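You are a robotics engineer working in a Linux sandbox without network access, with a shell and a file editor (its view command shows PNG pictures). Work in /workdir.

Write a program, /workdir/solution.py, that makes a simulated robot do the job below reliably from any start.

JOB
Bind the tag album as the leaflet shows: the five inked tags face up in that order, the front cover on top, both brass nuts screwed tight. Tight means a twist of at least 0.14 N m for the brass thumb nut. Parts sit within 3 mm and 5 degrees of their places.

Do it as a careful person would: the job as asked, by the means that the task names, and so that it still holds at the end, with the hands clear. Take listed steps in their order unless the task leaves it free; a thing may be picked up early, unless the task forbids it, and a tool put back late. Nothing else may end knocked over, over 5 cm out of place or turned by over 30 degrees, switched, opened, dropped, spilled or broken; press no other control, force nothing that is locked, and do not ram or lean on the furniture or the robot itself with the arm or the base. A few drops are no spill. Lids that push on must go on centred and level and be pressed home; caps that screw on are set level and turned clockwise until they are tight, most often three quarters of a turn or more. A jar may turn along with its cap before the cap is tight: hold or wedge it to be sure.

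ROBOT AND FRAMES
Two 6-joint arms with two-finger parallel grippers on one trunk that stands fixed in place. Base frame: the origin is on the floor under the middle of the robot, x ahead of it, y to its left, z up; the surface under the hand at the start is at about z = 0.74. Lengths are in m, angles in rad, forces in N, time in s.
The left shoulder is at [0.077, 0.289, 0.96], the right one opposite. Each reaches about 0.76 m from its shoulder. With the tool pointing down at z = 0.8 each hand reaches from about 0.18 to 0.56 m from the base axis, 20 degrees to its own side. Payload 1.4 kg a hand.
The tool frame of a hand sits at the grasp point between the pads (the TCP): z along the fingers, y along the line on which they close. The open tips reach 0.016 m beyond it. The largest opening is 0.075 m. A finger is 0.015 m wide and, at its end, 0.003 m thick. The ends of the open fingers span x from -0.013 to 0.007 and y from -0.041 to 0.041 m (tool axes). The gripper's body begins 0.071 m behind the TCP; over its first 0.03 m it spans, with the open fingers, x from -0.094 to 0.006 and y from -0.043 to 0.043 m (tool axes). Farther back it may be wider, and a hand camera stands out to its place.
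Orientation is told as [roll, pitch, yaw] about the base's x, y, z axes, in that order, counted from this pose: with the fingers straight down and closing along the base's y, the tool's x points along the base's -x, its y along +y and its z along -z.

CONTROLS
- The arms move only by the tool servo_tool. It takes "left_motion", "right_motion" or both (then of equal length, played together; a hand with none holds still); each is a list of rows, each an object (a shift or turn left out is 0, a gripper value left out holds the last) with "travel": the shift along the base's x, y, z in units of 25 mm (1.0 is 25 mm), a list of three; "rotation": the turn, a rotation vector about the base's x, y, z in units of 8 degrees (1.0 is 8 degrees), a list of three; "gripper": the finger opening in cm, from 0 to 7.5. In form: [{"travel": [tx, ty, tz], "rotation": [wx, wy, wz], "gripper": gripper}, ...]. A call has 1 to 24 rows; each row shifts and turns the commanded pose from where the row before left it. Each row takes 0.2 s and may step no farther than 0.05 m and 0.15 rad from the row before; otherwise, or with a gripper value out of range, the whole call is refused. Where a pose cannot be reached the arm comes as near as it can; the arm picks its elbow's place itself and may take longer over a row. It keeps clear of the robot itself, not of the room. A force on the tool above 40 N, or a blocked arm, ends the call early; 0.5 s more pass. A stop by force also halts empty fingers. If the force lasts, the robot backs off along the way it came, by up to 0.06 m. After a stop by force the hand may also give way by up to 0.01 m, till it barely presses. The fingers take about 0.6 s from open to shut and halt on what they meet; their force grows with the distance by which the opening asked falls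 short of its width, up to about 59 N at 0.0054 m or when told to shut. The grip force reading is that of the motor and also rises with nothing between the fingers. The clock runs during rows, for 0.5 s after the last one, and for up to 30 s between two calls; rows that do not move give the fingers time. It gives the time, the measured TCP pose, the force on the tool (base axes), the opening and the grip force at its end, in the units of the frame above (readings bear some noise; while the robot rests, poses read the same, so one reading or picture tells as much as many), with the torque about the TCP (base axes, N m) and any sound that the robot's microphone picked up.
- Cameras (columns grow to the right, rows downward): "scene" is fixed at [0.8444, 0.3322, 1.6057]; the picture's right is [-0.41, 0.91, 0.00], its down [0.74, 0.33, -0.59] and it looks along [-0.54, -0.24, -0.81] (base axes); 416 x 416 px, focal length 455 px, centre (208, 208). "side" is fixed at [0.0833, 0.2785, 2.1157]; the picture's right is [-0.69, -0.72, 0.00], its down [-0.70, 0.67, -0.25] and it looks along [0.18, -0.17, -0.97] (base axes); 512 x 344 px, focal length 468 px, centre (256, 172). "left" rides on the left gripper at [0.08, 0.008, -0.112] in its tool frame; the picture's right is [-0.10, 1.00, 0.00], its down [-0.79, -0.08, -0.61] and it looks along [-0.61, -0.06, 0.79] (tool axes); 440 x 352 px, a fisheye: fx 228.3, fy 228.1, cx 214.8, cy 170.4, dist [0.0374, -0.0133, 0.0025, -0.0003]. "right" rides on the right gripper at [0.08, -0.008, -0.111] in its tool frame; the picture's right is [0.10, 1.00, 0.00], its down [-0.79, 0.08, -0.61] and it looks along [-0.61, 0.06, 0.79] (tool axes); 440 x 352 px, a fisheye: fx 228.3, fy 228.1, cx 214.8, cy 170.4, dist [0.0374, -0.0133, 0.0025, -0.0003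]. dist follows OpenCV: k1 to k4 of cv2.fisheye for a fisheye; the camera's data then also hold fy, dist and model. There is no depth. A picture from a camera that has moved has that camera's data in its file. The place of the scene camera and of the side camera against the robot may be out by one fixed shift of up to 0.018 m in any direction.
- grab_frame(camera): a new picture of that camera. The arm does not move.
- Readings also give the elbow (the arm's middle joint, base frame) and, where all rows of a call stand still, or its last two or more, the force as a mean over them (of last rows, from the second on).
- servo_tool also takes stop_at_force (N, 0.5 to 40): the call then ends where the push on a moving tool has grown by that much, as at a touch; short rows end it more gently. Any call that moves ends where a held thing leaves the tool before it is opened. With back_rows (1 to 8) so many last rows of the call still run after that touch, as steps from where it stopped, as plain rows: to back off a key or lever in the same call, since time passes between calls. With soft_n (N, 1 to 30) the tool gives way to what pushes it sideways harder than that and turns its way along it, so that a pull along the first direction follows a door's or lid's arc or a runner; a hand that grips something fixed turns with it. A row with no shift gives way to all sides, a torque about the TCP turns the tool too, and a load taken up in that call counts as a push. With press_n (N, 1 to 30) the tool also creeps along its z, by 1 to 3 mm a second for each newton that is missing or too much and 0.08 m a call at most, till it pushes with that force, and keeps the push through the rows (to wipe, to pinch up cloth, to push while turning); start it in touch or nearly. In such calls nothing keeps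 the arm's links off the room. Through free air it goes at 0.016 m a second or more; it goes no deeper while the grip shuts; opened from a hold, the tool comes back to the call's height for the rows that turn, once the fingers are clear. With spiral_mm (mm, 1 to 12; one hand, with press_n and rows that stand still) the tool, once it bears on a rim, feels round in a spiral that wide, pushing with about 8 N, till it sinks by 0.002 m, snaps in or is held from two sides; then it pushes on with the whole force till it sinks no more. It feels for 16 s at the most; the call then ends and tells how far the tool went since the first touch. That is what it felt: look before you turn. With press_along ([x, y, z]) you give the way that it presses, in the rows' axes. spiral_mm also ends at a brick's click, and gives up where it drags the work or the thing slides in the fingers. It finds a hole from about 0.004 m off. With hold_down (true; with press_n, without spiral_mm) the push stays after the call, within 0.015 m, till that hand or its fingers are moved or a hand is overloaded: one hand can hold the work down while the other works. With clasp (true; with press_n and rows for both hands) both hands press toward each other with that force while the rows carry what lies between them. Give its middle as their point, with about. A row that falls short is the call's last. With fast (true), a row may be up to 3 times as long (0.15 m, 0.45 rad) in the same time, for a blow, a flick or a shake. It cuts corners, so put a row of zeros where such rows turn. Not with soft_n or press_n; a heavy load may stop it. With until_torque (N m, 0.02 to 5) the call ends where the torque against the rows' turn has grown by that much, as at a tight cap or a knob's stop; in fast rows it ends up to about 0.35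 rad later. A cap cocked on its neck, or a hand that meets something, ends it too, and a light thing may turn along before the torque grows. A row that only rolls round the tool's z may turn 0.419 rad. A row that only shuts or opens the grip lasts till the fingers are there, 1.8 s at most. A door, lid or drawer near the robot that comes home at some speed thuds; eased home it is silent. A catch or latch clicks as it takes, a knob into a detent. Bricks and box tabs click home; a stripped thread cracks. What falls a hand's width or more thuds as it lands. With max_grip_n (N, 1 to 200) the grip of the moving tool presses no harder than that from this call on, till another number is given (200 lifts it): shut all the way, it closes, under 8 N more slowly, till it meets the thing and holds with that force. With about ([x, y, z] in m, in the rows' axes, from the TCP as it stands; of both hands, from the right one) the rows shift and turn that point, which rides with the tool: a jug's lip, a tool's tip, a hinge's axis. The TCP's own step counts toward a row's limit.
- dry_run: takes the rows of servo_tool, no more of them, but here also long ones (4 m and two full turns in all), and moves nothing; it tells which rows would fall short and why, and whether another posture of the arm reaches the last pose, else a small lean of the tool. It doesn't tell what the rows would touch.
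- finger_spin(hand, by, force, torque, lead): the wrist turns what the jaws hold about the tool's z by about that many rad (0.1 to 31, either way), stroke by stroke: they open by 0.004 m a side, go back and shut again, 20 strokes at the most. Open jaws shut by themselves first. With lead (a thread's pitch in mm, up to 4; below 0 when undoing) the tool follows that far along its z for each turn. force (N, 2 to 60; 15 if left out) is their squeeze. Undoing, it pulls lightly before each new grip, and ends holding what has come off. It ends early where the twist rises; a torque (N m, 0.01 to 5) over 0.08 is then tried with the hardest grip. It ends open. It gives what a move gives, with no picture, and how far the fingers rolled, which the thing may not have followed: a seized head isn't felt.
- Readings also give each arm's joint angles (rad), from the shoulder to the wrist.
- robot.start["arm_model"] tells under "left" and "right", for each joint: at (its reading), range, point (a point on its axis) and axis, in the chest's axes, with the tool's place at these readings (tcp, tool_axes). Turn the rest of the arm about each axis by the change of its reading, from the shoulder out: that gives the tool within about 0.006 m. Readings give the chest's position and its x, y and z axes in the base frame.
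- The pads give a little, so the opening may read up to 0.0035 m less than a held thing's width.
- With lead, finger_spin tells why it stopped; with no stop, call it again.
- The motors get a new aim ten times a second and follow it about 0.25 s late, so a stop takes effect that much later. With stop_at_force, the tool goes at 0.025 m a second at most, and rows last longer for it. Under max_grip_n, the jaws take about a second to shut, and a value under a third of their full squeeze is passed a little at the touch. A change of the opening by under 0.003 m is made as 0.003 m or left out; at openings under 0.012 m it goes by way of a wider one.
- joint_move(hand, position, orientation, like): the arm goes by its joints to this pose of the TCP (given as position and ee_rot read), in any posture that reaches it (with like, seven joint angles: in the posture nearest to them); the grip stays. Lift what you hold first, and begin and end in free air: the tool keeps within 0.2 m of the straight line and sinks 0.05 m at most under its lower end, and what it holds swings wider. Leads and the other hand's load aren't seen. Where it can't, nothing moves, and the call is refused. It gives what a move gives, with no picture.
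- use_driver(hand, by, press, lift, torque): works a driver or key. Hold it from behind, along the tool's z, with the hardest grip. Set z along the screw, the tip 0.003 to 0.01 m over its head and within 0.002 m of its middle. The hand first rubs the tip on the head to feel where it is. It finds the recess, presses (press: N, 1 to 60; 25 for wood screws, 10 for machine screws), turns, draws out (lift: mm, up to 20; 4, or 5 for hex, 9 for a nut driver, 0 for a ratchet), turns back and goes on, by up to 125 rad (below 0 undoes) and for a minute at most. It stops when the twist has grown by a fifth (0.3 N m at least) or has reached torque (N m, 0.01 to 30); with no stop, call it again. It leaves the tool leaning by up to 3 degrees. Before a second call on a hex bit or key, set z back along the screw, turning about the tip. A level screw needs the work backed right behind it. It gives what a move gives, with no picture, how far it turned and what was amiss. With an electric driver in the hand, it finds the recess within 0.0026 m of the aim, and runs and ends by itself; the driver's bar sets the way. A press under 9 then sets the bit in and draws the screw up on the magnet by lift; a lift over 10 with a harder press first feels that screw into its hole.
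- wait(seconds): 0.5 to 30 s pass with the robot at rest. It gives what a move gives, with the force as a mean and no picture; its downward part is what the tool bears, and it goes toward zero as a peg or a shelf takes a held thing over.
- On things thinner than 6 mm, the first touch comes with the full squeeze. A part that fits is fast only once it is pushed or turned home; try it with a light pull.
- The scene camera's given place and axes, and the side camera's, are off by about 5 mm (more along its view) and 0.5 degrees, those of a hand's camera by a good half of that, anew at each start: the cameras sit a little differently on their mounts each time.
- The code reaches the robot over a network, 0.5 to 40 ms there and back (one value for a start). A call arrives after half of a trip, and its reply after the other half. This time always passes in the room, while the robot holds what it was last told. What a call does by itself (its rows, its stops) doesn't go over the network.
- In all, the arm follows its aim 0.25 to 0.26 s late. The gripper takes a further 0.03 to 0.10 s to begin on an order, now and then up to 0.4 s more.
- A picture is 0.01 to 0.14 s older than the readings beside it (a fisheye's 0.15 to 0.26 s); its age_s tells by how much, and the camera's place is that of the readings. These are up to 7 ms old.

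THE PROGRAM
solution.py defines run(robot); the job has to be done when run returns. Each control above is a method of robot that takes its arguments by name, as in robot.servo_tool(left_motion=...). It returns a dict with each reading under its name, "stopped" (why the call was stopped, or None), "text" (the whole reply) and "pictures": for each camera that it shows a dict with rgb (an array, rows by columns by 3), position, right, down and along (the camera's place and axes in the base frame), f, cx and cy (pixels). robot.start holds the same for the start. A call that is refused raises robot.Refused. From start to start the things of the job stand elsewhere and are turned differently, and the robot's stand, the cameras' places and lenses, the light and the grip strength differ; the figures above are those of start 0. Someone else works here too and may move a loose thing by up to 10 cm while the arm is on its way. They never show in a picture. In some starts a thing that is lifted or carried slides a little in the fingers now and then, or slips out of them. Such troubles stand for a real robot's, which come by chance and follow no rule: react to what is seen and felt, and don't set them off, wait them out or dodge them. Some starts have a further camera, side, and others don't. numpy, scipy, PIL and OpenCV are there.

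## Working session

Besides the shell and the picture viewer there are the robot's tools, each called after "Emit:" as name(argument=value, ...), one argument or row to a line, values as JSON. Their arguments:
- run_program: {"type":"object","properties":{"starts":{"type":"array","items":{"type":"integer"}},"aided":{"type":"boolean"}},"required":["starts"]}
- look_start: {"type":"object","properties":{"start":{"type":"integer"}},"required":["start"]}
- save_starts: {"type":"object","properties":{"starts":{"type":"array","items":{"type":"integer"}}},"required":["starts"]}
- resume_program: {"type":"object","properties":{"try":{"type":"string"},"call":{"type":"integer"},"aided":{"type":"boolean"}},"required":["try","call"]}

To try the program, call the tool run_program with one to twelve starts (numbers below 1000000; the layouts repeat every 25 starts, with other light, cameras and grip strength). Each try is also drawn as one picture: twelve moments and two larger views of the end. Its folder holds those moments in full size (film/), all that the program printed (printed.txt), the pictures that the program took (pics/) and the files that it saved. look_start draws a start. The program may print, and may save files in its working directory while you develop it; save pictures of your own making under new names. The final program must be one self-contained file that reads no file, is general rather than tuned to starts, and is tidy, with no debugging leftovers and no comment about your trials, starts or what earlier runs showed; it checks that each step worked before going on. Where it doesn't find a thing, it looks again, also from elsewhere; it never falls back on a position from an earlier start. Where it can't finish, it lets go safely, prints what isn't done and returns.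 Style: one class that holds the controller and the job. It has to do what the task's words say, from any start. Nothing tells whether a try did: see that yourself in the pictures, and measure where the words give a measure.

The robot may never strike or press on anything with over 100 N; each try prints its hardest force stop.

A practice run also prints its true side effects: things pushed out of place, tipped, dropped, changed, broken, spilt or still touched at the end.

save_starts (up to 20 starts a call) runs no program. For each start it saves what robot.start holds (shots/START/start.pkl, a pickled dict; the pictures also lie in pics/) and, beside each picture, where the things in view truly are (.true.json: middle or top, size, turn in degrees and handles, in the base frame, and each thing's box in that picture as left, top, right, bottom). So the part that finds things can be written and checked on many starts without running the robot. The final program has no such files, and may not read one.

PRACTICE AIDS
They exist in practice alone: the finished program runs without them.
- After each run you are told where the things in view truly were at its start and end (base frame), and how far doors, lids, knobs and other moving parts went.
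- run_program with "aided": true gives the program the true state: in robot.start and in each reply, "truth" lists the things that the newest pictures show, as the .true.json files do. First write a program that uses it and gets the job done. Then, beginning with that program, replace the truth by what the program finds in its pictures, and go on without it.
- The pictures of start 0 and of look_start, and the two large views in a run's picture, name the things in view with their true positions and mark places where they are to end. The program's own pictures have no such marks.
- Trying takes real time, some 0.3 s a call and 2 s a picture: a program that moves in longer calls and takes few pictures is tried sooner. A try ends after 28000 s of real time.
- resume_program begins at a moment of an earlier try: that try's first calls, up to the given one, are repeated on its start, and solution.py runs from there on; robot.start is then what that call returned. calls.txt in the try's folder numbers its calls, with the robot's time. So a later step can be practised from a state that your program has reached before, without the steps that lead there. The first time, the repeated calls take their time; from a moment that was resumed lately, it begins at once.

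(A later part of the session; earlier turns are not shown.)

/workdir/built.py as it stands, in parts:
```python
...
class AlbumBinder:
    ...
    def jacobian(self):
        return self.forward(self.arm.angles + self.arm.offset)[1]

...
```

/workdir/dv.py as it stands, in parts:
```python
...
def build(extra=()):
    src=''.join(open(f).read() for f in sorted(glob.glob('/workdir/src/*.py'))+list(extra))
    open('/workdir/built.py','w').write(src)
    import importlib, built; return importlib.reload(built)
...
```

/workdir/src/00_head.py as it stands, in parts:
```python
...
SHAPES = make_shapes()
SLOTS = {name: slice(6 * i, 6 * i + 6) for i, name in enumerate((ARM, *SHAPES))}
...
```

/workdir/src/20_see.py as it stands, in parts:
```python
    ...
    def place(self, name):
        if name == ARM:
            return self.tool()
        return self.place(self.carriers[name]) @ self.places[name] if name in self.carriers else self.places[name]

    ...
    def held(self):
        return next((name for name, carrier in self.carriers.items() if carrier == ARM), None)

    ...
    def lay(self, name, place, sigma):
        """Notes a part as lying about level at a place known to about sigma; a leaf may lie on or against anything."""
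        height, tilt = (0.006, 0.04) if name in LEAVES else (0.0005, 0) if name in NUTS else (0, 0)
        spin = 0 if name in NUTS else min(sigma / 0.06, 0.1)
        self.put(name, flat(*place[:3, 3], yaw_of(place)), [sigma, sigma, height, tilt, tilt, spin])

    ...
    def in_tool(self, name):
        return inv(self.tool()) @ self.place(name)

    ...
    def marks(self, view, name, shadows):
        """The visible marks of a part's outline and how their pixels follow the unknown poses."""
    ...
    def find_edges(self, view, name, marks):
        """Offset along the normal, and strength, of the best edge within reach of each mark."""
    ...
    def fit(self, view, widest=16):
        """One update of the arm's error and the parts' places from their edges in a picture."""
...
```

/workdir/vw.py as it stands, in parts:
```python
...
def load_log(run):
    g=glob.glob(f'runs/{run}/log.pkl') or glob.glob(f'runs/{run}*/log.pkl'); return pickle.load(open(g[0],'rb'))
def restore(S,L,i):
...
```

Emit:
run_program(
  starts=[0,5,7,13],
  aided=true,
)

```text
start 0: the program ran to its end; ended at 676 s after 529 calls; force stops 0; side effects: none; picture: runs/023_start0/film.png
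truly, at the start (base frame, m): album back middle [0.459, -0.012, 0.755], turned 113.0 degrees; blue album tag middle [0.346, 0.252, 0.757], turned -86.0 degrees; green album tag middle [0.483, 0.263, 0.757], turned -86.0 degrees; yellow album tag middle [0.352, 0.167, 0.757], turned -86.0 degrees; orange album tag middle [0.339, 0.338, 0.757], turned -86.0 degrees; pink album tag middle [0.363, -0.149, 0.757], turned -101.0 degrees; album front cover middle [0.347, -0.234, 0.758], turned -101.0 degrees; brass thumb nut middle [0.49, -0.189, 0.754], turned 150.0 degrees; brass thumb nut middle [0.458, -0.246, 0.754], turned 79.0 degrees; album tag board middle [0.407, 0.257, 0.748], turned -86.0 degrees; album cover board middle [0.407, -0.246, 0.748], turned -101.0 degrees; album leaflet middle [0.725, 0.075, 0.873], turned -94.0 degrees
truly, at the end (base frame, m): album back middle [0.334, -0.003, 0.755], turned -90.0 degrees; blue album tag middle [0.335, -0.003, 0.747], turned -90.0 degrees; green album tag middle [0.335, -0.003, 0.75], turned -90.0 degrees; yellow album tag middle [0.334, -0.003, 0.752], turned -90.0 degrees; orange album tag middle [0.334, -0.002, 0.754], turned -90.0 degrees; pink album tag middle [0.335, -0.003, 0.757], turned -91.0 degrees; album front cover middle [0.331, -0.236, 0.758], turned -101.0 degrees; brass thumb nut middle [0.49, -0.189, 0.754], turned 150.0 degrees; brass thumb nut middle [0.458, -0.246, 0.754], turned 79.0 degrees; album tag board middle [0.407, 0.257, 0.748], turned -86.0 degrees; album cover board middle [0.407, -0.246, 0.748], turned -101.0 degrees
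Mishap: the green tag does not go onto the posts.
Mishap: the album back is not where it was.
Mishap: the album back is not where it was.
Mishap: the album back is not where it was.
Mishap: the album back is not where it was.
Mishap: the album back is not where it was.
Mishap: the album back is not where it was.
Mishap: the album back is not where it was.
Giving up: a step failed again and again.
Not done: front cover, first nut, second nut.
calls 530 pictures 240 cpu 26

start 5: the program ran to its end; ended at 391 s after 258 calls; force stops 0; side effects: none; picture: runs/023_start5/film.png
truly, at the start (base frame, m): album back middle [0.394, -0.055, 0.755], turned -101.0 degrees; blue album tag middle [0.348, 0.189, 0.757], turned -79.0 degrees; green album tag middle [0.483, 0.217, 0.757], turned -79.0 degrees; yellow album tag middle [0.365, 0.105, 0.757], turned -79.0 degrees; orange album tag middle [0.331, 0.274, 0.757], turned -79.0 degrees; pink album tag middle [0.37, -0.242, 0.757], turned -97.0 degrees; album front cover middle [0.36, -0.327, 0.758], turned -97.0 degrees; brass thumb nut middle [0.481, -0.261, 0.754], turned 83.0 degrees; brass thumb nut middle [0.483, -0.315, 0.754], turned 160.0 degrees; album tag board middle [0.408, 0.202, 0.748], turned -79.0 degrees; album cover board middle [0.422, -0.335, 0.748], turned -97.0 degrees; album leaflet middle [0.696, -0.079, 0.873], turned -85.0 degrees
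truly, at the end (base frame, m): album back middle [0.386, -0.049, 0.755], turned -100.0 degrees; blue album tag middle [0.386, -0.049, 0.747], turned -99.0 degrees; green album tag middle [0.386, -0.049, 0.75], turned -99.0 degrees; yellow album tag middle [0.381, -0.051, 0.763], turned -100.0 degrees; orange album tag middle [0.331, 0.274, 0.757], turned -79.0 degrees; pink album tag middle [0.37, -0.242, 0.757], turned -97.0 degrees; album front cover middle [0.36, -0.327, 0.758], turned -97.0 degrees; brass thumb nut middle [0.481, -0.261, 0.754], turned 83.0 degrees; brass thumb nut middle [0.483, -0.315, 0.754], turned 160.0 degrees; album cover board middle [0.422, -0.335, 0.748], turned -97.0 degrees; album tag board middle [0.408, 0.202, 0.748], turned -79.0 degrees
Mishap: the left arm stopped early (stopped in row 6 (left hand): the held thing left the tool; the commanded pose is now the measured one).
Mishap: the left arm stopped early (stopped in row 4 (left hand): the held thing left the tool; the commanded pose is now the measured one).
Mishap: the right arm stopped early (stopped in row 3 (right hand): the held thing left the tool; the commanded pose is now the measured one).
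Mishap: the album back is no longer where it was.
Mishap: the album back is no longer where it was.
Mishap: the album back is nowhere to be seen.
Mishap: the album back is nowhere to be seen.
Giving up: a step failed again and again.
Not done: yellow tag, orange tag, pink tag, front cover, first nut, second nut.
calls 259 pictures 111 cpu 29

start 7: the program ran to its end; ended at 722 s after 491 calls; force stops 0; side effects: none; picture: runs/023_start7/film.png
truly, at the start (base frame, m): album back middle [0.495, -0.047, 0.755], turned 106.0 degrees; blue album tag middle [0.509, 0.211, 0.757], turned -89.0 degrees; green album tag middle [0.647, 0.213, 0.757], turned -89.0 degrees; yellow album tag middle [0.51, 0.125, 0.757], turned -89.0 degrees; orange album tag middle [0.507, 0.297, 0.757], turned -89.0 degrees; pink album tag middle [0.523, -0.247, 0.757], turned -87.0 degrees; album front cover middle [0.526, -0.333, 0.758], turned -87.0 degrees; brass thumb nut middle [0.635, -0.248, 0.754], turned 93.0 degrees; brass thumb nut middle [0.638, -0.318, 0.754], turned 93.0 degrees; album cover board middle [0.588, -0.33, 0.748], turned -87.0 degrees
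truly, at the end (base frame, m): album back middle [0.378, -0.109, 0.755], turned -151.0 degrees; blue album tag middle [0.378, -0.109, 0.747], turned -151.0 degrees; green album tag middle [0.378, -0.109, 0.75], turned -151.0 degrees; yellow album tag middle [0.378, -0.109, 0.752], turned -151.0 degrees; orange album tag middle [0.378, -0.109, 0.754], turned -151.0 degrees; pink album tag middle [0.378, -0.109, 0.757], turned -151.0 degrees; album front cover middle [0.378, -0.109, 0.76], turned -151.0 degrees; brass thumb nut middle [0.377, -0.071, 0.77], turned 177.0 degrees; brass thumb nut middle [0.638, -0.318, 0.754], turned 93.0 degrees; album cover board middle [0.588, -0.33, 0.748], turned -87.0 degrees; album tag board middle [0.571, 0.212, 0.748], turned -89.0 degrees
Mishap: the album back is not where it was.
Mishap: the album back is not where it was.
Mishap: the album back is not where it was.
Mishap: the album back is not where it was.
Mishap: the album back is not where it was.
Mishap: the album back is not where it was.
Mishap: the album back is not where it was.
Giving up: a step failed again and again.
Not done: first nut, second nut.
calls 492 pictures 210 cpu 26

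start 13: the program ran to its end; ended at 1410 s after 1114 calls; force stops 0; side effects: none; picture: runs/023_start13/film.png
truly, at the start (base frame, m): album back middle [0.465, -0.056, 0.755], turned 58.0 degrees; blue album tag middle [0.401, 0.201, 0.757], turned -107.0 degrees; green album tag middle [0.533, 0.161, 0.757], turned -107.0 degrees; yellow album tag middle [0.376, 0.118, 0.757], turned -107.0 degrees; orange album tag middle [0.426, 0.283, 0.757], turned -107.0 degrees; pink album tag middle [0.439, -0.218, 0.757], turned -100.0 degrees; album front cover middle [0.423, -0.303, 0.758], turned -100.0 degrees; brass thumb nut middle [0.562, -0.264, 0.754], turned 156.0 degrees; brass thumb nut middle [0.535, -0.313, 0.754], turned 80.0 degrees; album cover board middle [0.484, -0.314, 0.748], turned -100.0 degrees; album tag board middle [0.46, 0.183, 0.748], turned -107.0 degrees
truly, at the end (base frame, m): album back middle [0.362, -0.024, 0.755], turned -88.0 degrees; blue album tag middle [0.363, -0.025, 0.747], turned -88.0 degrees; green album tag middle [0.363, -0.025, 0.75], turned -88.0 degrees; yellow album tag middle [0.363, -0.025, 0.752], turned -88.0 degrees; orange album tag middle [0.363, -0.025, 0.754], turned -88.0 degrees; pink album tag middle [0.362, -0.025, 0.757], turned -88.0 degrees; album front cover middle [0.417, -0.299, 0.758], turned -101.0 degrees; brass thumb nut middle [0.562, -0.264, 0.754], turned 156.0 degrees; brass thumb nut middle [0.535, -0.313, 0.754], turned 80.0 degrees; album cover board middle [0.484, -0.314, 0.748], turned -100.0 degrees; album tag board middle [0.46, 0.183, 0.748], turned -107.0 degrees
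Mishap: the album back is not where it was.
Mishap: the green tag does not go onto the posts.
Mishap: the yellow tag does not go onto the posts.
Mishap: the yellow tag does not go onto the posts.
Mishap: the orange tag does not go onto the posts.
Mishap: the orange tag does not go onto the posts.
Mishap: the orange tag does not go onto the posts.
Mishap: the orange tag does not go onto the posts.
Mishap: the album back is not where it was.
Mishap: the album back is not where it was.
Mishap: the album back is not where it was.
Mishap: the album back is not where it was.
Mishap: the album back is not where it was.
Mishap: the album back is not where it was.
Mishap: the album back is not where it was.
Mishap: the album back is not where it was.
Mishap: the album back is not where it was.
Mishap: the album back is not where it was.
Mishap: the album back is not where it was.
Mishap: the album back is not where it was.
Mishap: the hand does not come to rest at the album back.
Giving up: a step failed again and again.
Not done: front cover, first nut, second nut.
calls 1115 pictures 501 cpu 47
```

```bash
cd /workdir; grep -v "settle\| try \|signs" runs/023_start0/notes.txt | cut -c1-150 | head -100
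```

```text
0 0s r == use left
2 4s l == survey right
10 21s r lost second nut 0.38 24
16 32s r == survey left
30 58s l == add_leaf blue tag
34 70s r shift 1 0.15 -0.9000000000000001 [0. 0.]
41 79s r grip album back 0.0032 58.8
63 121s l leaf grip 0 0.35 0.0064
70 131s l grip blue tag 0.0536 7.7
83 144s l lower 0 [ 2.  -1.7  5.1  2.  -1.7  5.6] 12.6
85 146s l lower 1 [-0.4  0.4 -1.  -0.4  0.3 -1.3] 6.0
87 148s l lower 2 [-0.8  0.7 -7.2 -0.8  0.6 -8.3] -0.2
91 152s l seated blue tag 0.98 [-1.8  0.4  2.   0.8  6.8 -2.3]
91 152s l == add_leaf green tag
93 156s l leaf grip 0 0.35 0.0064
100 165s l grip green tag 0.0536 7.7
119 182s l lower 0 [ 2.1 -2.1  6.2  2.1 -1.8  6.5] 13.5
121 184s l lower 1 [-0.9  0.6 -1.5 -0.9  0.9 -2.3] 5.5
123 186s l lower 2 [-0.4  0.7 -2.9 -0.4  1.  -2.9] 4.1
125 188s l lower 3 [-0.   0.3 -3.3 -0.   0.5 -3.3] 3.7
127 190s l lower 4 [ -0.2   3.9 -11.9  -0.2   3.9 -12.8] -4.9
137 199s l lower 0 [ 1.3 -1.4  3.8  1.3 -1.6  4. ] 11.0
139 201s l lower 1 [-0.6  0.7 -2.8 -0.6  0.3 -2.9] 4.2
141 203s l lower 2 [  0.2   3.2 -10.2   0.2   3.  -10.8] -3.2
149 210s l lower 0 [ 2.  -2.   5.4  2.  -2.6  6. ] 13.0
151 212s l lower 1 [-0.4  0.6 -1.4 -0.4 -0.1 -1.6] 5.6
153 214s l lower 2 [-0.5  0.9 -3.1 -0.5  0.1 -3.1] 3.9
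155 216s l lower 3 [  0.    4.3 -12.6   0.    4.  -13.4] -5.6
157 218s l MISHAP the green tag does not go onto the posts
175 234s l lower 0 [ 0.8 -1.9  4.4  0.7 -1.3  5.1] 12.1
177 236s l lower 1 [-1.6  0.3 -2.1 -1.6  0.8 -2.1] 4.9
179 238s l lower 2 [-1.5  0.4 -2.5 -1.5  0.7 -2.1] 4.9
181 240s l lower 3 [ -0.    3.  -10.5  -0.    3.2 -10.7] -3.5
187 246s l lower 0 [ 1.2 -1.   4.8  1.2 -0.9  4.9] 11.9
189 248s l lower 1 [-1.3  1.3 -1.7 -1.3  1.2 -2.1] 5.3
191 250s l lower 2 [-0.2  3.  -7.8 -0.2  3.  -9. ] -0.8
197 256s l lower 0 [ 2.1 -2.1  6.4  2.1 -2.3  7.3] 14.3
199 258s l lower 1 [-0.4  0.4 -0.2 -0.4  0.2 -0.2] 6.8
201 260s l lower 2 [-0.5  1.5 -6.9 -0.5  1.5 -7. ] 0.1
205 263s l seated green tag 1.0 [ 0.6  0.5 -0.6  0.3 -4.8  0.4]
205 263s l == add_leaf yellow tag
207 267s l leaf grip 0 0.35 0.0064
218 280s l grip yellow tag 0.0536 7.5
231 292s l lower 0 [ 1.5 -2.   5.7  1.5 -1.5  6.3] 13.3
233 295s l lower 1 [-1.   0.5 -1.3 -1.   1.  -1.6] 5.7
235 296s l lower 2 [-1.   0.6 -2.  -1.   1.2 -1.7] 5.3
237 298s l lower 3 [ -0.9   4.  -10.3  -0.9   3.7 -11. ] -3.3
243 304s l lower 0 [ 1.  -0.7  3.7  1.  -0.6  3.9] 10.9
245 306s l lower 1 [-1.   2.5 -4.1 -1.   2.2 -5.1] 2.9
247 308s l lower 2 [-1.2  3.7 -6.9 -1.2  3.4 -8.4] 0.1
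253 314s l lower 0 [ 2.1 -2.2  5.5  2.  -2.4  6.3] 13.3
255 316s l lower 1 [-0.6  0.3 -1.  -0.6 -0.  -1.2] 6.0
257 318s l lower 2 [-0.9  2.7 -7.2 -0.9  2.2 -8.1] -0.2
261 322s l seated yellow tag 0.96 [-1.   2.3  0.4 -5.8 -2.2 -2.3]
261 322s l == add_leaf orange tag
263 325s l leaf grip 0 0.35 0.0064
270 336s l grip orange tag 0.0536 7.1
287 352s l lower 0 [ 2.1 -1.9  5.1  2.1 -2.5  5.7] 12.7
289 354s l lower 1 [-0.2  0.8 -2.  -0.2  0.3 -2.3] 5.0
291 356s l lower 2 [-1.   1.  -4.9 -1.   0.9 -5.6] 2.1
293 358s l lower 3 [-1.   1.8 -6.9 -1.1  1.7 -7.9] 0.1
297 361s l seated orange tag 1.0 [-1.1  0.8  0.3  1.9 -1.4  1.3]
297 361s l == add_leaf pink tag
303 378s r leaf grip 0 0.35 0.0064
310 389s r grip pink tag 0.0536 6.8
321 399s r lower 0 [1.6 1.3 4.4 1.6 1.4 5. ] 12.0
323 401s r lower 1 [-0.1 -0.8 -1.6 -0.1 -1.2 -1.1] 5.9
325 403s r lower 2 [ 0.1 -0.2 -5.8 -0.  -0.6 -1.5] 5.5
327 405s r lower 3 [ -0.4  -2.3 -12.2  -0.6  -2.3  -8.1] -1.1
331 408s r seated pink tag 0.96 [ 0.  -0.4  0.5  5.   1.3 -2.4]
331 408s r == add_leaf front cover
333 412s r leaf grip 0 0.35 0.0088
342 423s r grip front cover 0.0576 6.5
357 437s r lower 0 [1.7 1.9 6.1 1.7 3.  6.6] 13.6
359 440s r lost album back 0.38 16
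359 440s r MISHAP the album back is not where it was
369 454s r lower 0 [1.5 1.9 4.8 1.5 1.8 5.4] 12.4
371 456s r lower 1 [-0.6 -0.5 -2.  -0.6 -0.5 -2.2] 5.0
373 458s r lost album back 0.38 16
373 458s r MISHAP the album back is not where it was
383 480s r leaf grip 0 0.35 0.0088
392 491s r grip front cover 0.0576 12.1
405 504s r lower 0 [1.7 1.9 6.3 1.7 1.8 7.2] 14.2
407 506s r lower 1 [-0.7 -1.  -1.7 -0.7 -0.9 -1.6] 5.4
409 508s r lower 2 [-1.2 -3.1 -8.9 -1.2 -2.9 -9.2] -1.9
419 517s r lower 0 [1.7 2.  4.9 1.7 2.6 5.3] 12.3
421 519s r lost album back 0.38 16
421 519s r MISHAP the album back is not where it was
433 534s r lower 0 [1.7 2.5 5.3 1.7 2.6 6.1] 13.1
435 536s r lost album back 0.38 16
435 536s r MISHAP the album back is not where it was
445 558s r leaf grip 0 0.35 0.0088
452 568s r grip front cover 0.0576 6.6
463 579s r lower 0 [2.  1.6 5.  2.  1.6 5.7] 12.7
465 581s r lost album back 0.38 16
465 581s r MISHAP the album back is not where it was
477 596s r lower 0 [1.3 1.6 3.9 1.3 1.3 4.6] 11.6
479 599s r lost album back 0.38 16
479 599s r MISHAP the album back is not where it was
489 621s r leaf grip 0 0.35 0.0088
```

```bash
cd /workdir; python vw.py 023_start0 119,123,127,205,357,359 -s 1.9 -b 85,0,345,230 -v
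```

```text
119 {'album back': (np.float64(1.0), 8), 'left board': (np.float64(0.91), 35), 'blue tag': (np.float64(1.0), 14), 'green tag': (np.float64(0.97), 34)}
123 {'album back': (np.float64(1.0), 8), 'left board': (np.float64(0.91), 35), 'blue tag': (np.float64(1.0), 10), 'green tag': (np.float64(1.0), 34)}
127 {'album back': (np.float64(1.0), 8), 'left board': (np.float64(0.91), 34), 'blue tag': (np.float64(1.0), 8), 'green tag': (np.float64(0.94), 34)}
205 {'album back': (np.float64(1.0), 8), 'left board': (np.float64(0.94), 34), 'green tag': (np.float64(1.0), 48)}
357 {'album back': (np.float64(0.88), 8), 'right board': (np.float64(0.94), 31), 'pink tag': (np.float64(0.6), 10), 'front cover': (np.float64(0.85), 54)}
359 {'right board': (np.float64(0.93), 30), 'front cover': (np.float64(0.87), 54)}
```

View /workdir/v/a.png

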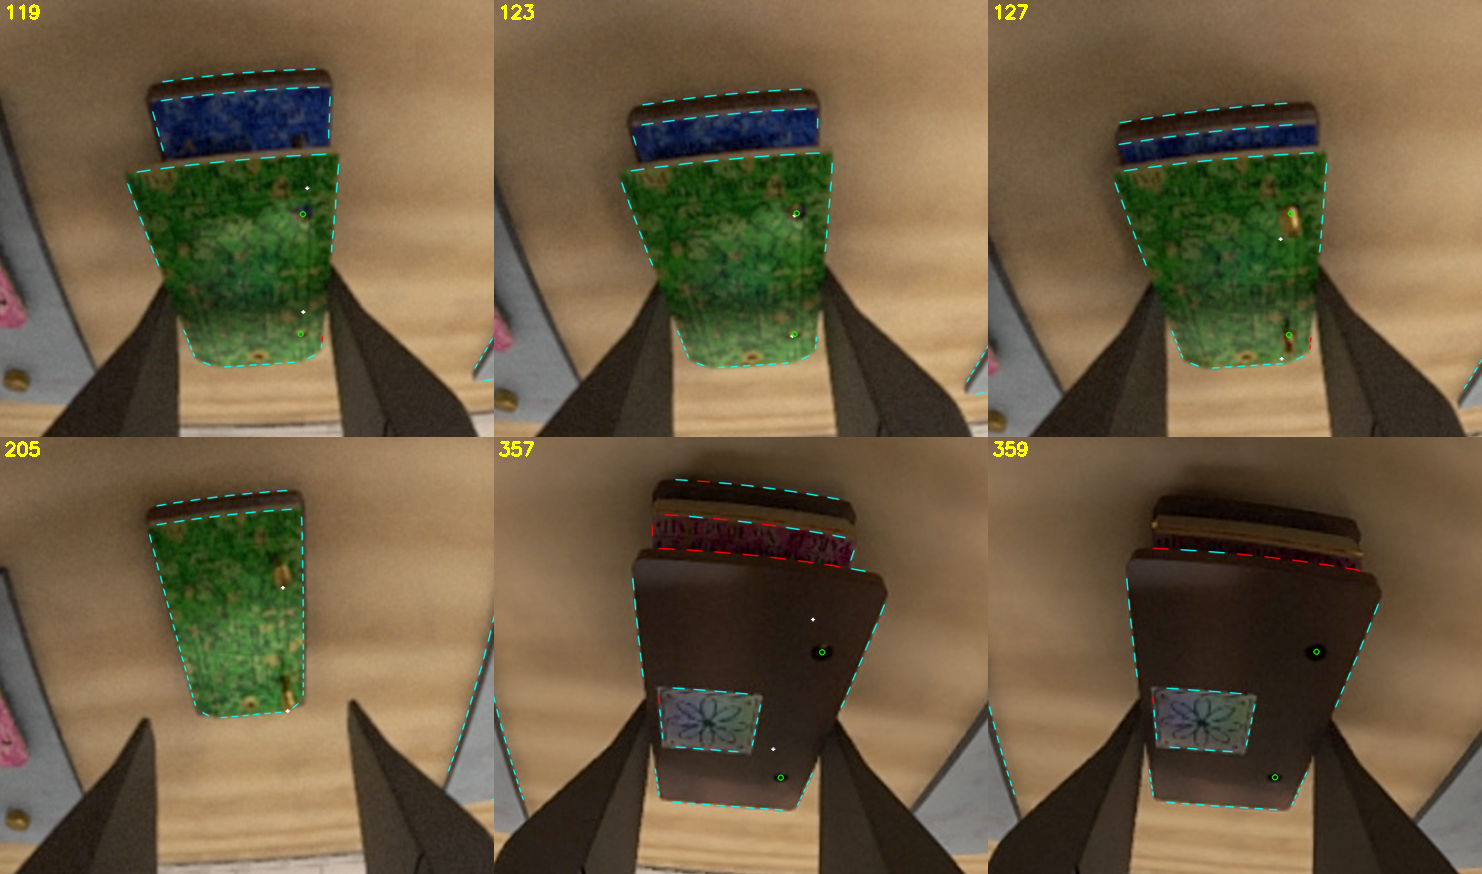

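```bash
cd /workdir; grep -v "settle\| try \|signs\|lower" runs/023_start5/notes.txt | cut -c1-170 | head -40; echo; grep -v "settle\| try \|signs\|lower" runs/023_start7/notes.txt | cut -c1-170 | tail -48
```

```text
0 0s r == use left
2 6s l == survey right
8 20s r lost first nut 0.38 24
16 34s r == survey left
30 61s l == add_leaf blue tag
34 68s l leaf grip 0 0.35 0.0064
41 78s l grip blue tag 0.0537 7.5
64 101s l seated blue tag 0.98 [-1.6  0.3  1.6  0.9  7.2 -0.7]
64 101s l == add_leaf green tag
66 104s l leaf grip 0 0.35 0.0064
73 114s l grip green tag 0.0537 5.4
114 151s l seated green tag 1.0 [ 0.2  0.1 -1.1  5.2  1.5  8.1]
114 151s l == add_leaf yellow tag
116 154s l leaf grip 0 0.35 0.0064
123 165s l grip yellow tag 0.0537 6.9
130 172s l lost yellow tag 0.4 35
145 ! servo_tool stopped in row 6 (left hand): the held thing left the tool; the commanded pose is now the measured one []
145 187s l MISHAP the left arm stopped early (stopped in row 6 (left hand): the held thing left the tool; the commanded pose is now the measured one)
146 ! servo_tool stopped in row 4 (left hand): the held thing left the tool; the commanded pose is now the measured one []
146 188s l MISHAP the left arm stopped early (stopped in row 4 (left hand): the held thing left the tool; the commanded pose is now the measured one)
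155 207s r leaf grip 0 0.35 0.0048
162 218s r grip yellow tag 0.0511 6.5
163 218s r lost yellow tag 0.36 33
164 ! servo_tool stopped in row 3 (right hand): the held thing left the tool; the commanded pose is now the measured one []
164 219s r MISHAP the right arm stopped early (stopped in row 3 (right hand): the held thing left the tool; the commanded pose is now the measured one)
168 225s r lost yellow tag 0.0 38
170 228s r lost yellow tag 0.05 38
172 231s r lost yellow tag 0.03 37
174 235s r lost yellow tag 0.0 38
178 243s r lost yellow tag 0.03 36
178 243s r MISHAP the album back is no longer where it was
195 276s l MISHAP the album back is no longer where it was
216 315s r lost second nut 0.38 24
216 315s r lost first nut 0.38 24
224 329s r MISHAP the album back is nowhere to be seen
231 340s r lost first nut 0.33 24
253 380s l MISHAP the album back is nowhere to be seen
253 380s l == back_off False
256 384s l == park

271 346s r == fit_nut first nut
273 349s r nut grip 0.45
282 359s r grip first nut 0.0192 21.2
301 377s r nut seen 24 0.6666666666666666 [-34.2  18.1  32.4]
306 386s r grip first nut 0.0182 59.2
307 391s r turn 1.6 0.1 0.1 along 0.0 [2.3, 3.5, 2.0] 0.0182
309 396s r turn 3.04 0.042 0.071 along 0.16 [4.4, 2.1, 1.8] 0.0182
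312 399s r nut seen 24 0.8333333333333334 [-34.1  17.7  33.6]
320 414s r grip first nut 0.0182 59.2
321 419s r turn 4.64 0.09 0.09 along 0.0 [3.0, 2.6, 1.8] 0.0182
323 424s r lost album back 0.27 60
323 424s r MISHAP the album back is not where it was
340 450s r grip first nut 0.0182 59.0
341 455s r turn 6.24 0.02 0.042 along 0.0 [4.5, 2.7, 3.4] 0.0182
343 461s r lost album back 0.25 60
343 461s r MISHAP the album back is not where it was
358 484s r grip first nut 0.0186 58.8
359 489s r turn 7.84 0.04 0.042 along 0.0 [2.8, 1.8, 3.1] 0.0186
361 494s r turn 9.33 0.051 0.046 along 0.11 [1.9, 1.4, 3.1] 0.0182
364 497s r nut seen 24 0.75 [-33.9  17.7  31.6]
372 512s r grip first nut 0.0186 59.4
373 517s r turn 10.93 0.04 0.042 along 0.0 [3.0, 2.8, 3.3] 0.0186
375 522s r turn 12.33 0.042 0.042 along 0.19 [3.4, 2.3, 1.7] 0.0186
378 525s r nut seen 24 0.7083333333333334 [-33.9  17.7  31.3]
386 540s r grip first nut 0.0189 58.7
387 545s r turn 13.93 0.101 0.042 along 0.0 [3.2, 3.6, 2.7] 0.0186
389 550s r lost album back 0.2 51
389 550s r MISHAP the album back is not where it was
394 560s r shift 1 0.15 -2.220446049250313e-16 [-0.  0.]
401 568s r grip album back 0.0182 58.8
424 592s r grip first nut 0.0186 59.1
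425 597s r turn 15.53 0.06 0.051 along 0.0 [3.3, 4.2, 2.8] 0.0186
427 603s r lost album back 0.23 70
427 603s r MISHAP the album back is not where it was
444 629s r grip first nut 0.0186 58.9
445 634s r turn 17.13 0.03 0.051 along 0.0 [4.0, 3.1, 4.0] 0.0186
447 640s r lost album back 0.2 60
447 640s r MISHAP the album back is not where it was
464 664s r grip first nut 0.0189 59.2
465 669s r turn 18.73 0.07 0.051 along 0.0 [2.1, 1.5, 3.8] 0.0189
467 675s r lost album back 0.19 48
467 675s r MISHAP the album back is not where it was
482 698s r grip first nut 0.0189 58.7
483 703s r turn 20.33 0.09 0.051 along 0.0 [3.1, 3.2, 2.8] 0.0189
485 708s r lost album back 0.23 47
485 708s r MISHAP the album back is not where it was
485 708s r == back_off False
488 713s r == park
```

```bash
cd /workdir; sed -n '/add_leaf yellow/,/^164 2/p' runs/023_start5/notes.txt | cut -c1-150 | head -40; python vw.py 023_start5 126,128,130,142,144,153,155,161,163 -s 1.5 -b 70,0,370,240; cp v/a.png v/b.png; python vw.py 023_start7 305,309,319,323,389,427 -s 1.5 -b 70,0,370,240
```

```text
114 151s l == add_leaf yellow tag
116 154s l try yellow tag 0.86 48 1.0
116 154s l leaf grip 0 0.35 0.0064
122 162s l settle 0 0.89 [ 0.1 -0.5  1.3  0.3 -3.7  0.1]
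123 165s l grip yellow tag 0.0537 6.9
130 172s l lost yellow tag 0.4 35
134 175s l settle 0 0.74 [-0.7  0.6 -2.1  5.5 -1.9  2. ]
134 175s l lower 0 [ 2.4 -1.6  6.6  2.4 -1.8  7.1] 14.1
136 177s l lower 1 [-0.1  0.4 -0.3 -0.1  0.6 -0.7] 6.7
138 179s l lower 2 [-1.3 -0.  -4.5 -1.3  0.2 -2.7] 4.3
140 181s l lower 3 [-1.1 -0.9 -5.2 -1.1 -0.6 -3. ] 4.0
142 183s l lower 4 [-0.9 -0.9 -5.4 -0.9 -0.6 -3.1] 3.9
144 185s l lower 5 [-0.2 -0.7 -6.2 -0.2 -0.5 -3.5] 3.1
145 ! servo_tool stopped in row 6 (left hand): the held thing left the tool; the commanded pose is now the measured one []
145 187s l MISHAP the left arm stopped early (stopped in row 6 (left hand): the held thing left the tool; the commanded pose is now the measured one)
146 ! servo_tool stopped in row 4 (left hand): the held thing left the tool; the commanded pose is now the measured one []
146 188s l MISHAP the left arm stopped early (stopped in row 4 (left hand): the held thing left the tool; the commanded pose is now the measured one)
155 207s r try yellow tag 0.51 48 0.92
155 207s r leaf grip 0 0.35 0.0048
161 215s r settle 0 0.27 [-0.  -0.1  0.1  5.2 -2.3 -5.7]
162 218s r grip yellow tag 0.0511 6.5
163 218s r lost yellow tag 0.36 33
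164 ! servo_tool stopped in row 3 (right hand): the held thing left the tool; the commanded pose is now the measured one []
164 219s r MISHAP the right arm stopped early (stopped in row 3 (right hand): the held thing left the tool; the commanded pose is now the measured one
```

View /workdir/v/b.png

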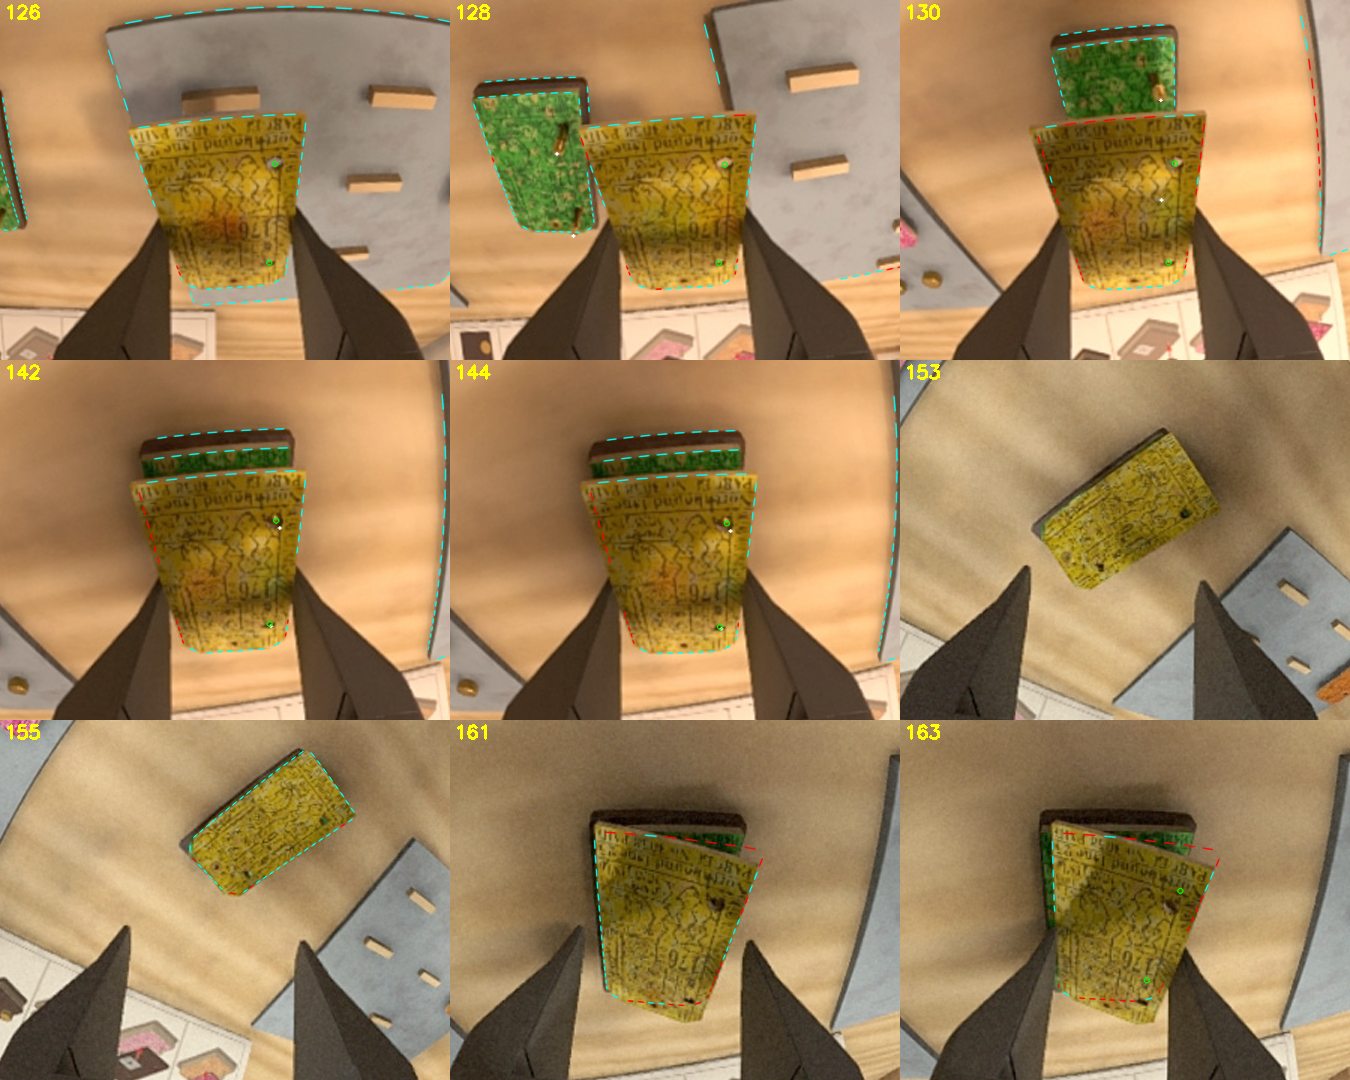

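View /workdir/v/a.png

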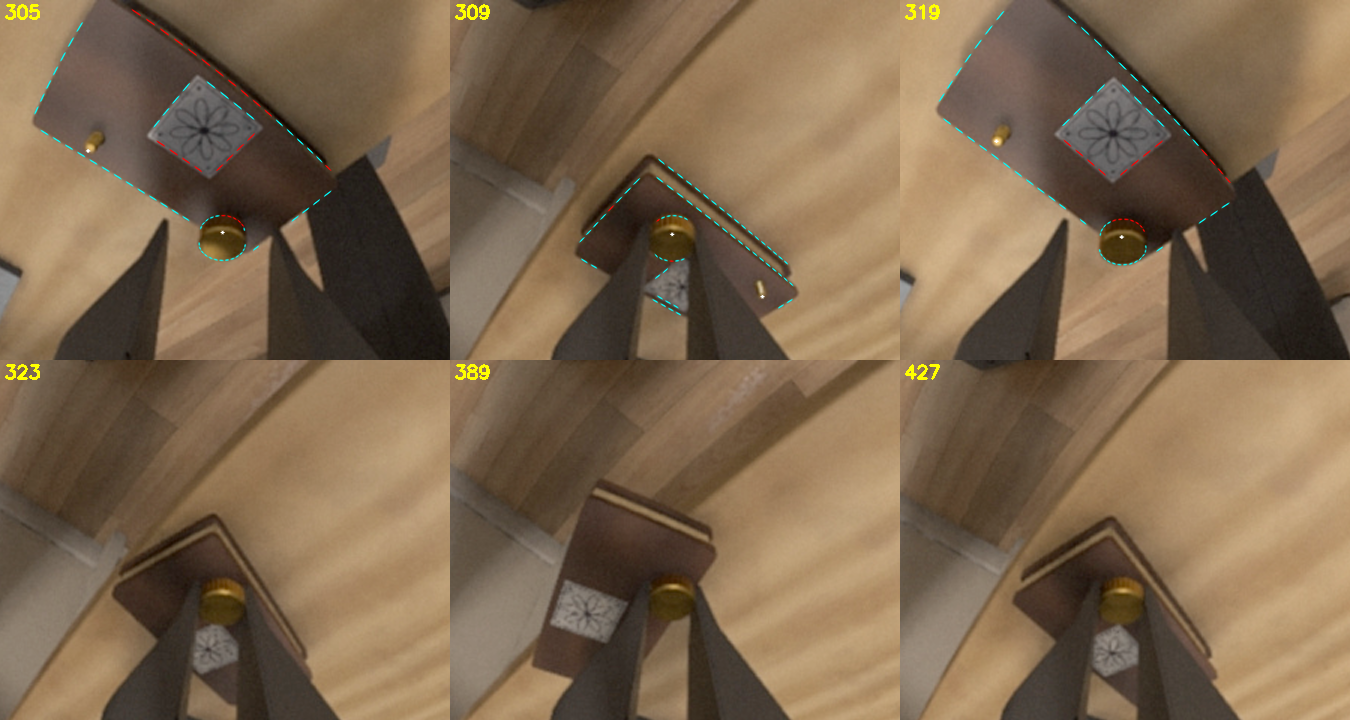

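```bash
cd /workdir; cat > e1.py <<'E'
"""emblem geometry from many frames"""
from vw import *
S=build(); res=[]
from scipy.optimize import least_squares
for run in ('023_start7','023_start13','023_start0'):
    L=load_log(run)
    for i,e in enumerate(L):
        if e[0]!='grab_frame' or not isinstance(e[3],dict) or S.COVER not in e[3]['edges']: continue
        b,v,m=restore(S,L,i)
        if S.COVER in b.stack or b.held() or np.linalg.norm(b.in_tool(S.COVER)[:3,3])>.1: continue
        full=S.SHAPES[S.COVER].marks; S.SHAPES[S.COVER].marks=full[full[:,5]<4]
        b.lay(S.COVER,b.place(S.COVER),.002); b.fit(v); b.fit(v)
        o=v.edges[S.COVER]; so=[round(float(np.median(o.offset[o.side==k])),2) if (o.side==k).any() else None for k in range(4)]
        S.SHAPES[S.COVER].marks=full
        mk=b.marks(v,S.COVER,v.gripper); mk.reach=np.full(len(mk.side),4.); off,st=b.find_edges(v,S.COVER,mk)
        J=mk.jacobian[:,S.SLOTS[S.COVER]]; sc=np.linalg.norm(J[:,:2],axis=1)
        print(run,i,'outline',so,'emblem mm',[round(float(np.median((off/sc)[mk.side==k]))*1000,2) if (mk.side==k).any() else None for k in range(4,8)])
print(S.SHAPES[S.COVER].marks[-16::4])
E
python e1.py | head -40; python vw.py 023_start7 305,309 -s 4 -b 120,20,310,190 -c 2 -r
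```

```text
023_start7 245 outline [-0.03, 0.0, 0.01, 0.01] emblem mm [-0.29, -0.52, -0.52, -0.12]
023_start7 247 outline [0.02, -0.01, 0.04, 0.01] emblem mm [0.2, -0.57, -1.05, -0.58]
023_start7 249 outline [0.05, -0.18, 0.05, -0.13] emblem mm [2.16, -0.52, -2.44, -0.36]
023_start13 888 outline [0.01, 0.03, -0.06, 0.01] emblem mm [-0.53, -0.51, -0.33, -0.45]
023_start13 890 outline [0.01, 0.0, 0.0, 0.01] emblem mm [-0.39, -0.43, -0.54, -0.28]
023_start13 892 outline [0.03, -0.02, -0.01, -0.04] emblem mm [-0.08, -0.53, -0.91, -0.53]
023_start13 894 outline [0.02, -0.06, 0.0, -0.08] emblem mm [0.13, -0.52, -1.27, -0.57]
023_start13 934 outline [0.02, -0.04, 0.03, -0.04] emblem mm [-0.8, -0.74, -0.29, -0.05]
023_start13 936 outline [-0.02, 0.03, -0.04, -0.01] emblem mm [-0.21, -0.44, -0.65, -0.01]
023_start13 938 outline [0.0, -0.03, 0.07, 0.02] emblem mm [-0.04, -0.67, -0.91, -0.5]
023_start13 940 outline [0.04, -0.02, 0.1, -0.05] emblem mm [0.07, -0.38, -1.05, -0.61]
023_start13 984 outline [-0.01, -0.01, 0.11, -0.01] emblem mm [-0.49, -0.54, -0.52, -0.45]
023_start13 986 outline [-0.0, -0.02, 0.03, 0.01] emblem mm [-0.66, -0.53, -0.24, -0.06]
023_start13 988 outline [0.02, -0.05, 0.0, -0.03] emblem mm [-0.1, -0.5, -0.73, -0.51]
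023_start13 990 outline [0.03, -0.11, 0.03, -0.07] emblem mm [0.21, -0.58, -1.17, -0.57]
023_start13 1032 outline [-0.01, -0.02, 0.02, -0.05] emblem mm [-0.38, -0.61, -0.53, -0.27]
023_start13 1034 outline [-0.01, -0.03, -0.02, -0.04] emblem mm [-0.28, -0.47, -0.57, -0.78]
023_start13 1036 outline [0.04, -0.05, -0.0, -0.05] emblem mm [-0.09, -0.51, -0.89, -0.54]
023_start13 1038 outline [0.04, -0.04, 0.0, -0.05] emblem mm [-0.21, -0.57, -0.93, -0.53]
023_start0 335 outline [-0.0, 0.01, -0.01, 0.03] emblem mm [-0.15, -0.34, -0.43, -0.59]
023_start0 337 outline [0.02, 0.01, -0.01, 0.03] emblem mm [0.05, -0.38, -0.83, -0.46]
023_start0 339 outline [-0.02, -0.03, 0.04, -0.04] emblem mm [0.08, -0.31, -0.94, -0.47]
023_start0 341 outline [0.05, -0.05, 0.04, -0.04] emblem mm [0.04, -0.28, -0.88, -0.52]
023_start0 385 outline [-0.0, -0.01, 0.02, 0.01] emblem mm [-0.19, -0.37, -0.62, -0.51]
023_start0 387 outline [0.02, 0.0, 0.03, -0.0] emblem mm [-0.07, -0.33, -0.83, -0.42]
023_start0 389 outline [0.03, -0.02, 0.01, -0.04] emblem mm [0.05, -0.31, -0.97, -0.41]
023_start0 391 outline [0.02, -0.01, 0.03, -0.03] emblem mm [0.04, -0.33, -1.04, -0.43]
023_start0 447 outline [-0.0, -0.01, 0.03, 0.02] emblem mm [-0.26, -0.37, -0.5, -0.3]
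023_start0 449 outline [0.01, -0.01, -0.04, 0.02] emblem mm [0.04, -0.34, -0.79, -0.44]
023_start0 451 outline [-0.01, -0.02, 0.02, -0.03] emblem mm [0.05, -0.3, -0.83, -0.44]
023_start0 491 outline [0.02, 0.01, -0.02, -0.05] emblem mm [-0.14, -0.33, -0.67, -0.24]
023_start0 493 outline [0.01, -0.01, -0.0, 0.0] emblem mm [0.06, -0.37, -1.01, -0.41]
023_start0 495 outline [0.05, -0.0, -0.0, -0.04] emblem mm [0.11, -0.32, -0.85, -0.42]
023_start0 497 outline [0.04, -0.02, 0.01, -0.01] emblem mm [0.11, -0.32, -0.83, -0.43]
[[-0.01 -0.02  1.   -0.    0.01  4.    0.  ]
 [-0.01  0.    0.   -1.    0.01  5.    0.  ]
 [ 0.01 -0.   -1.   -0.    0.01  6.    0.  ]
 [ 0.01 -0.03  0.    1.    0.01  7.    0.  ]]
```

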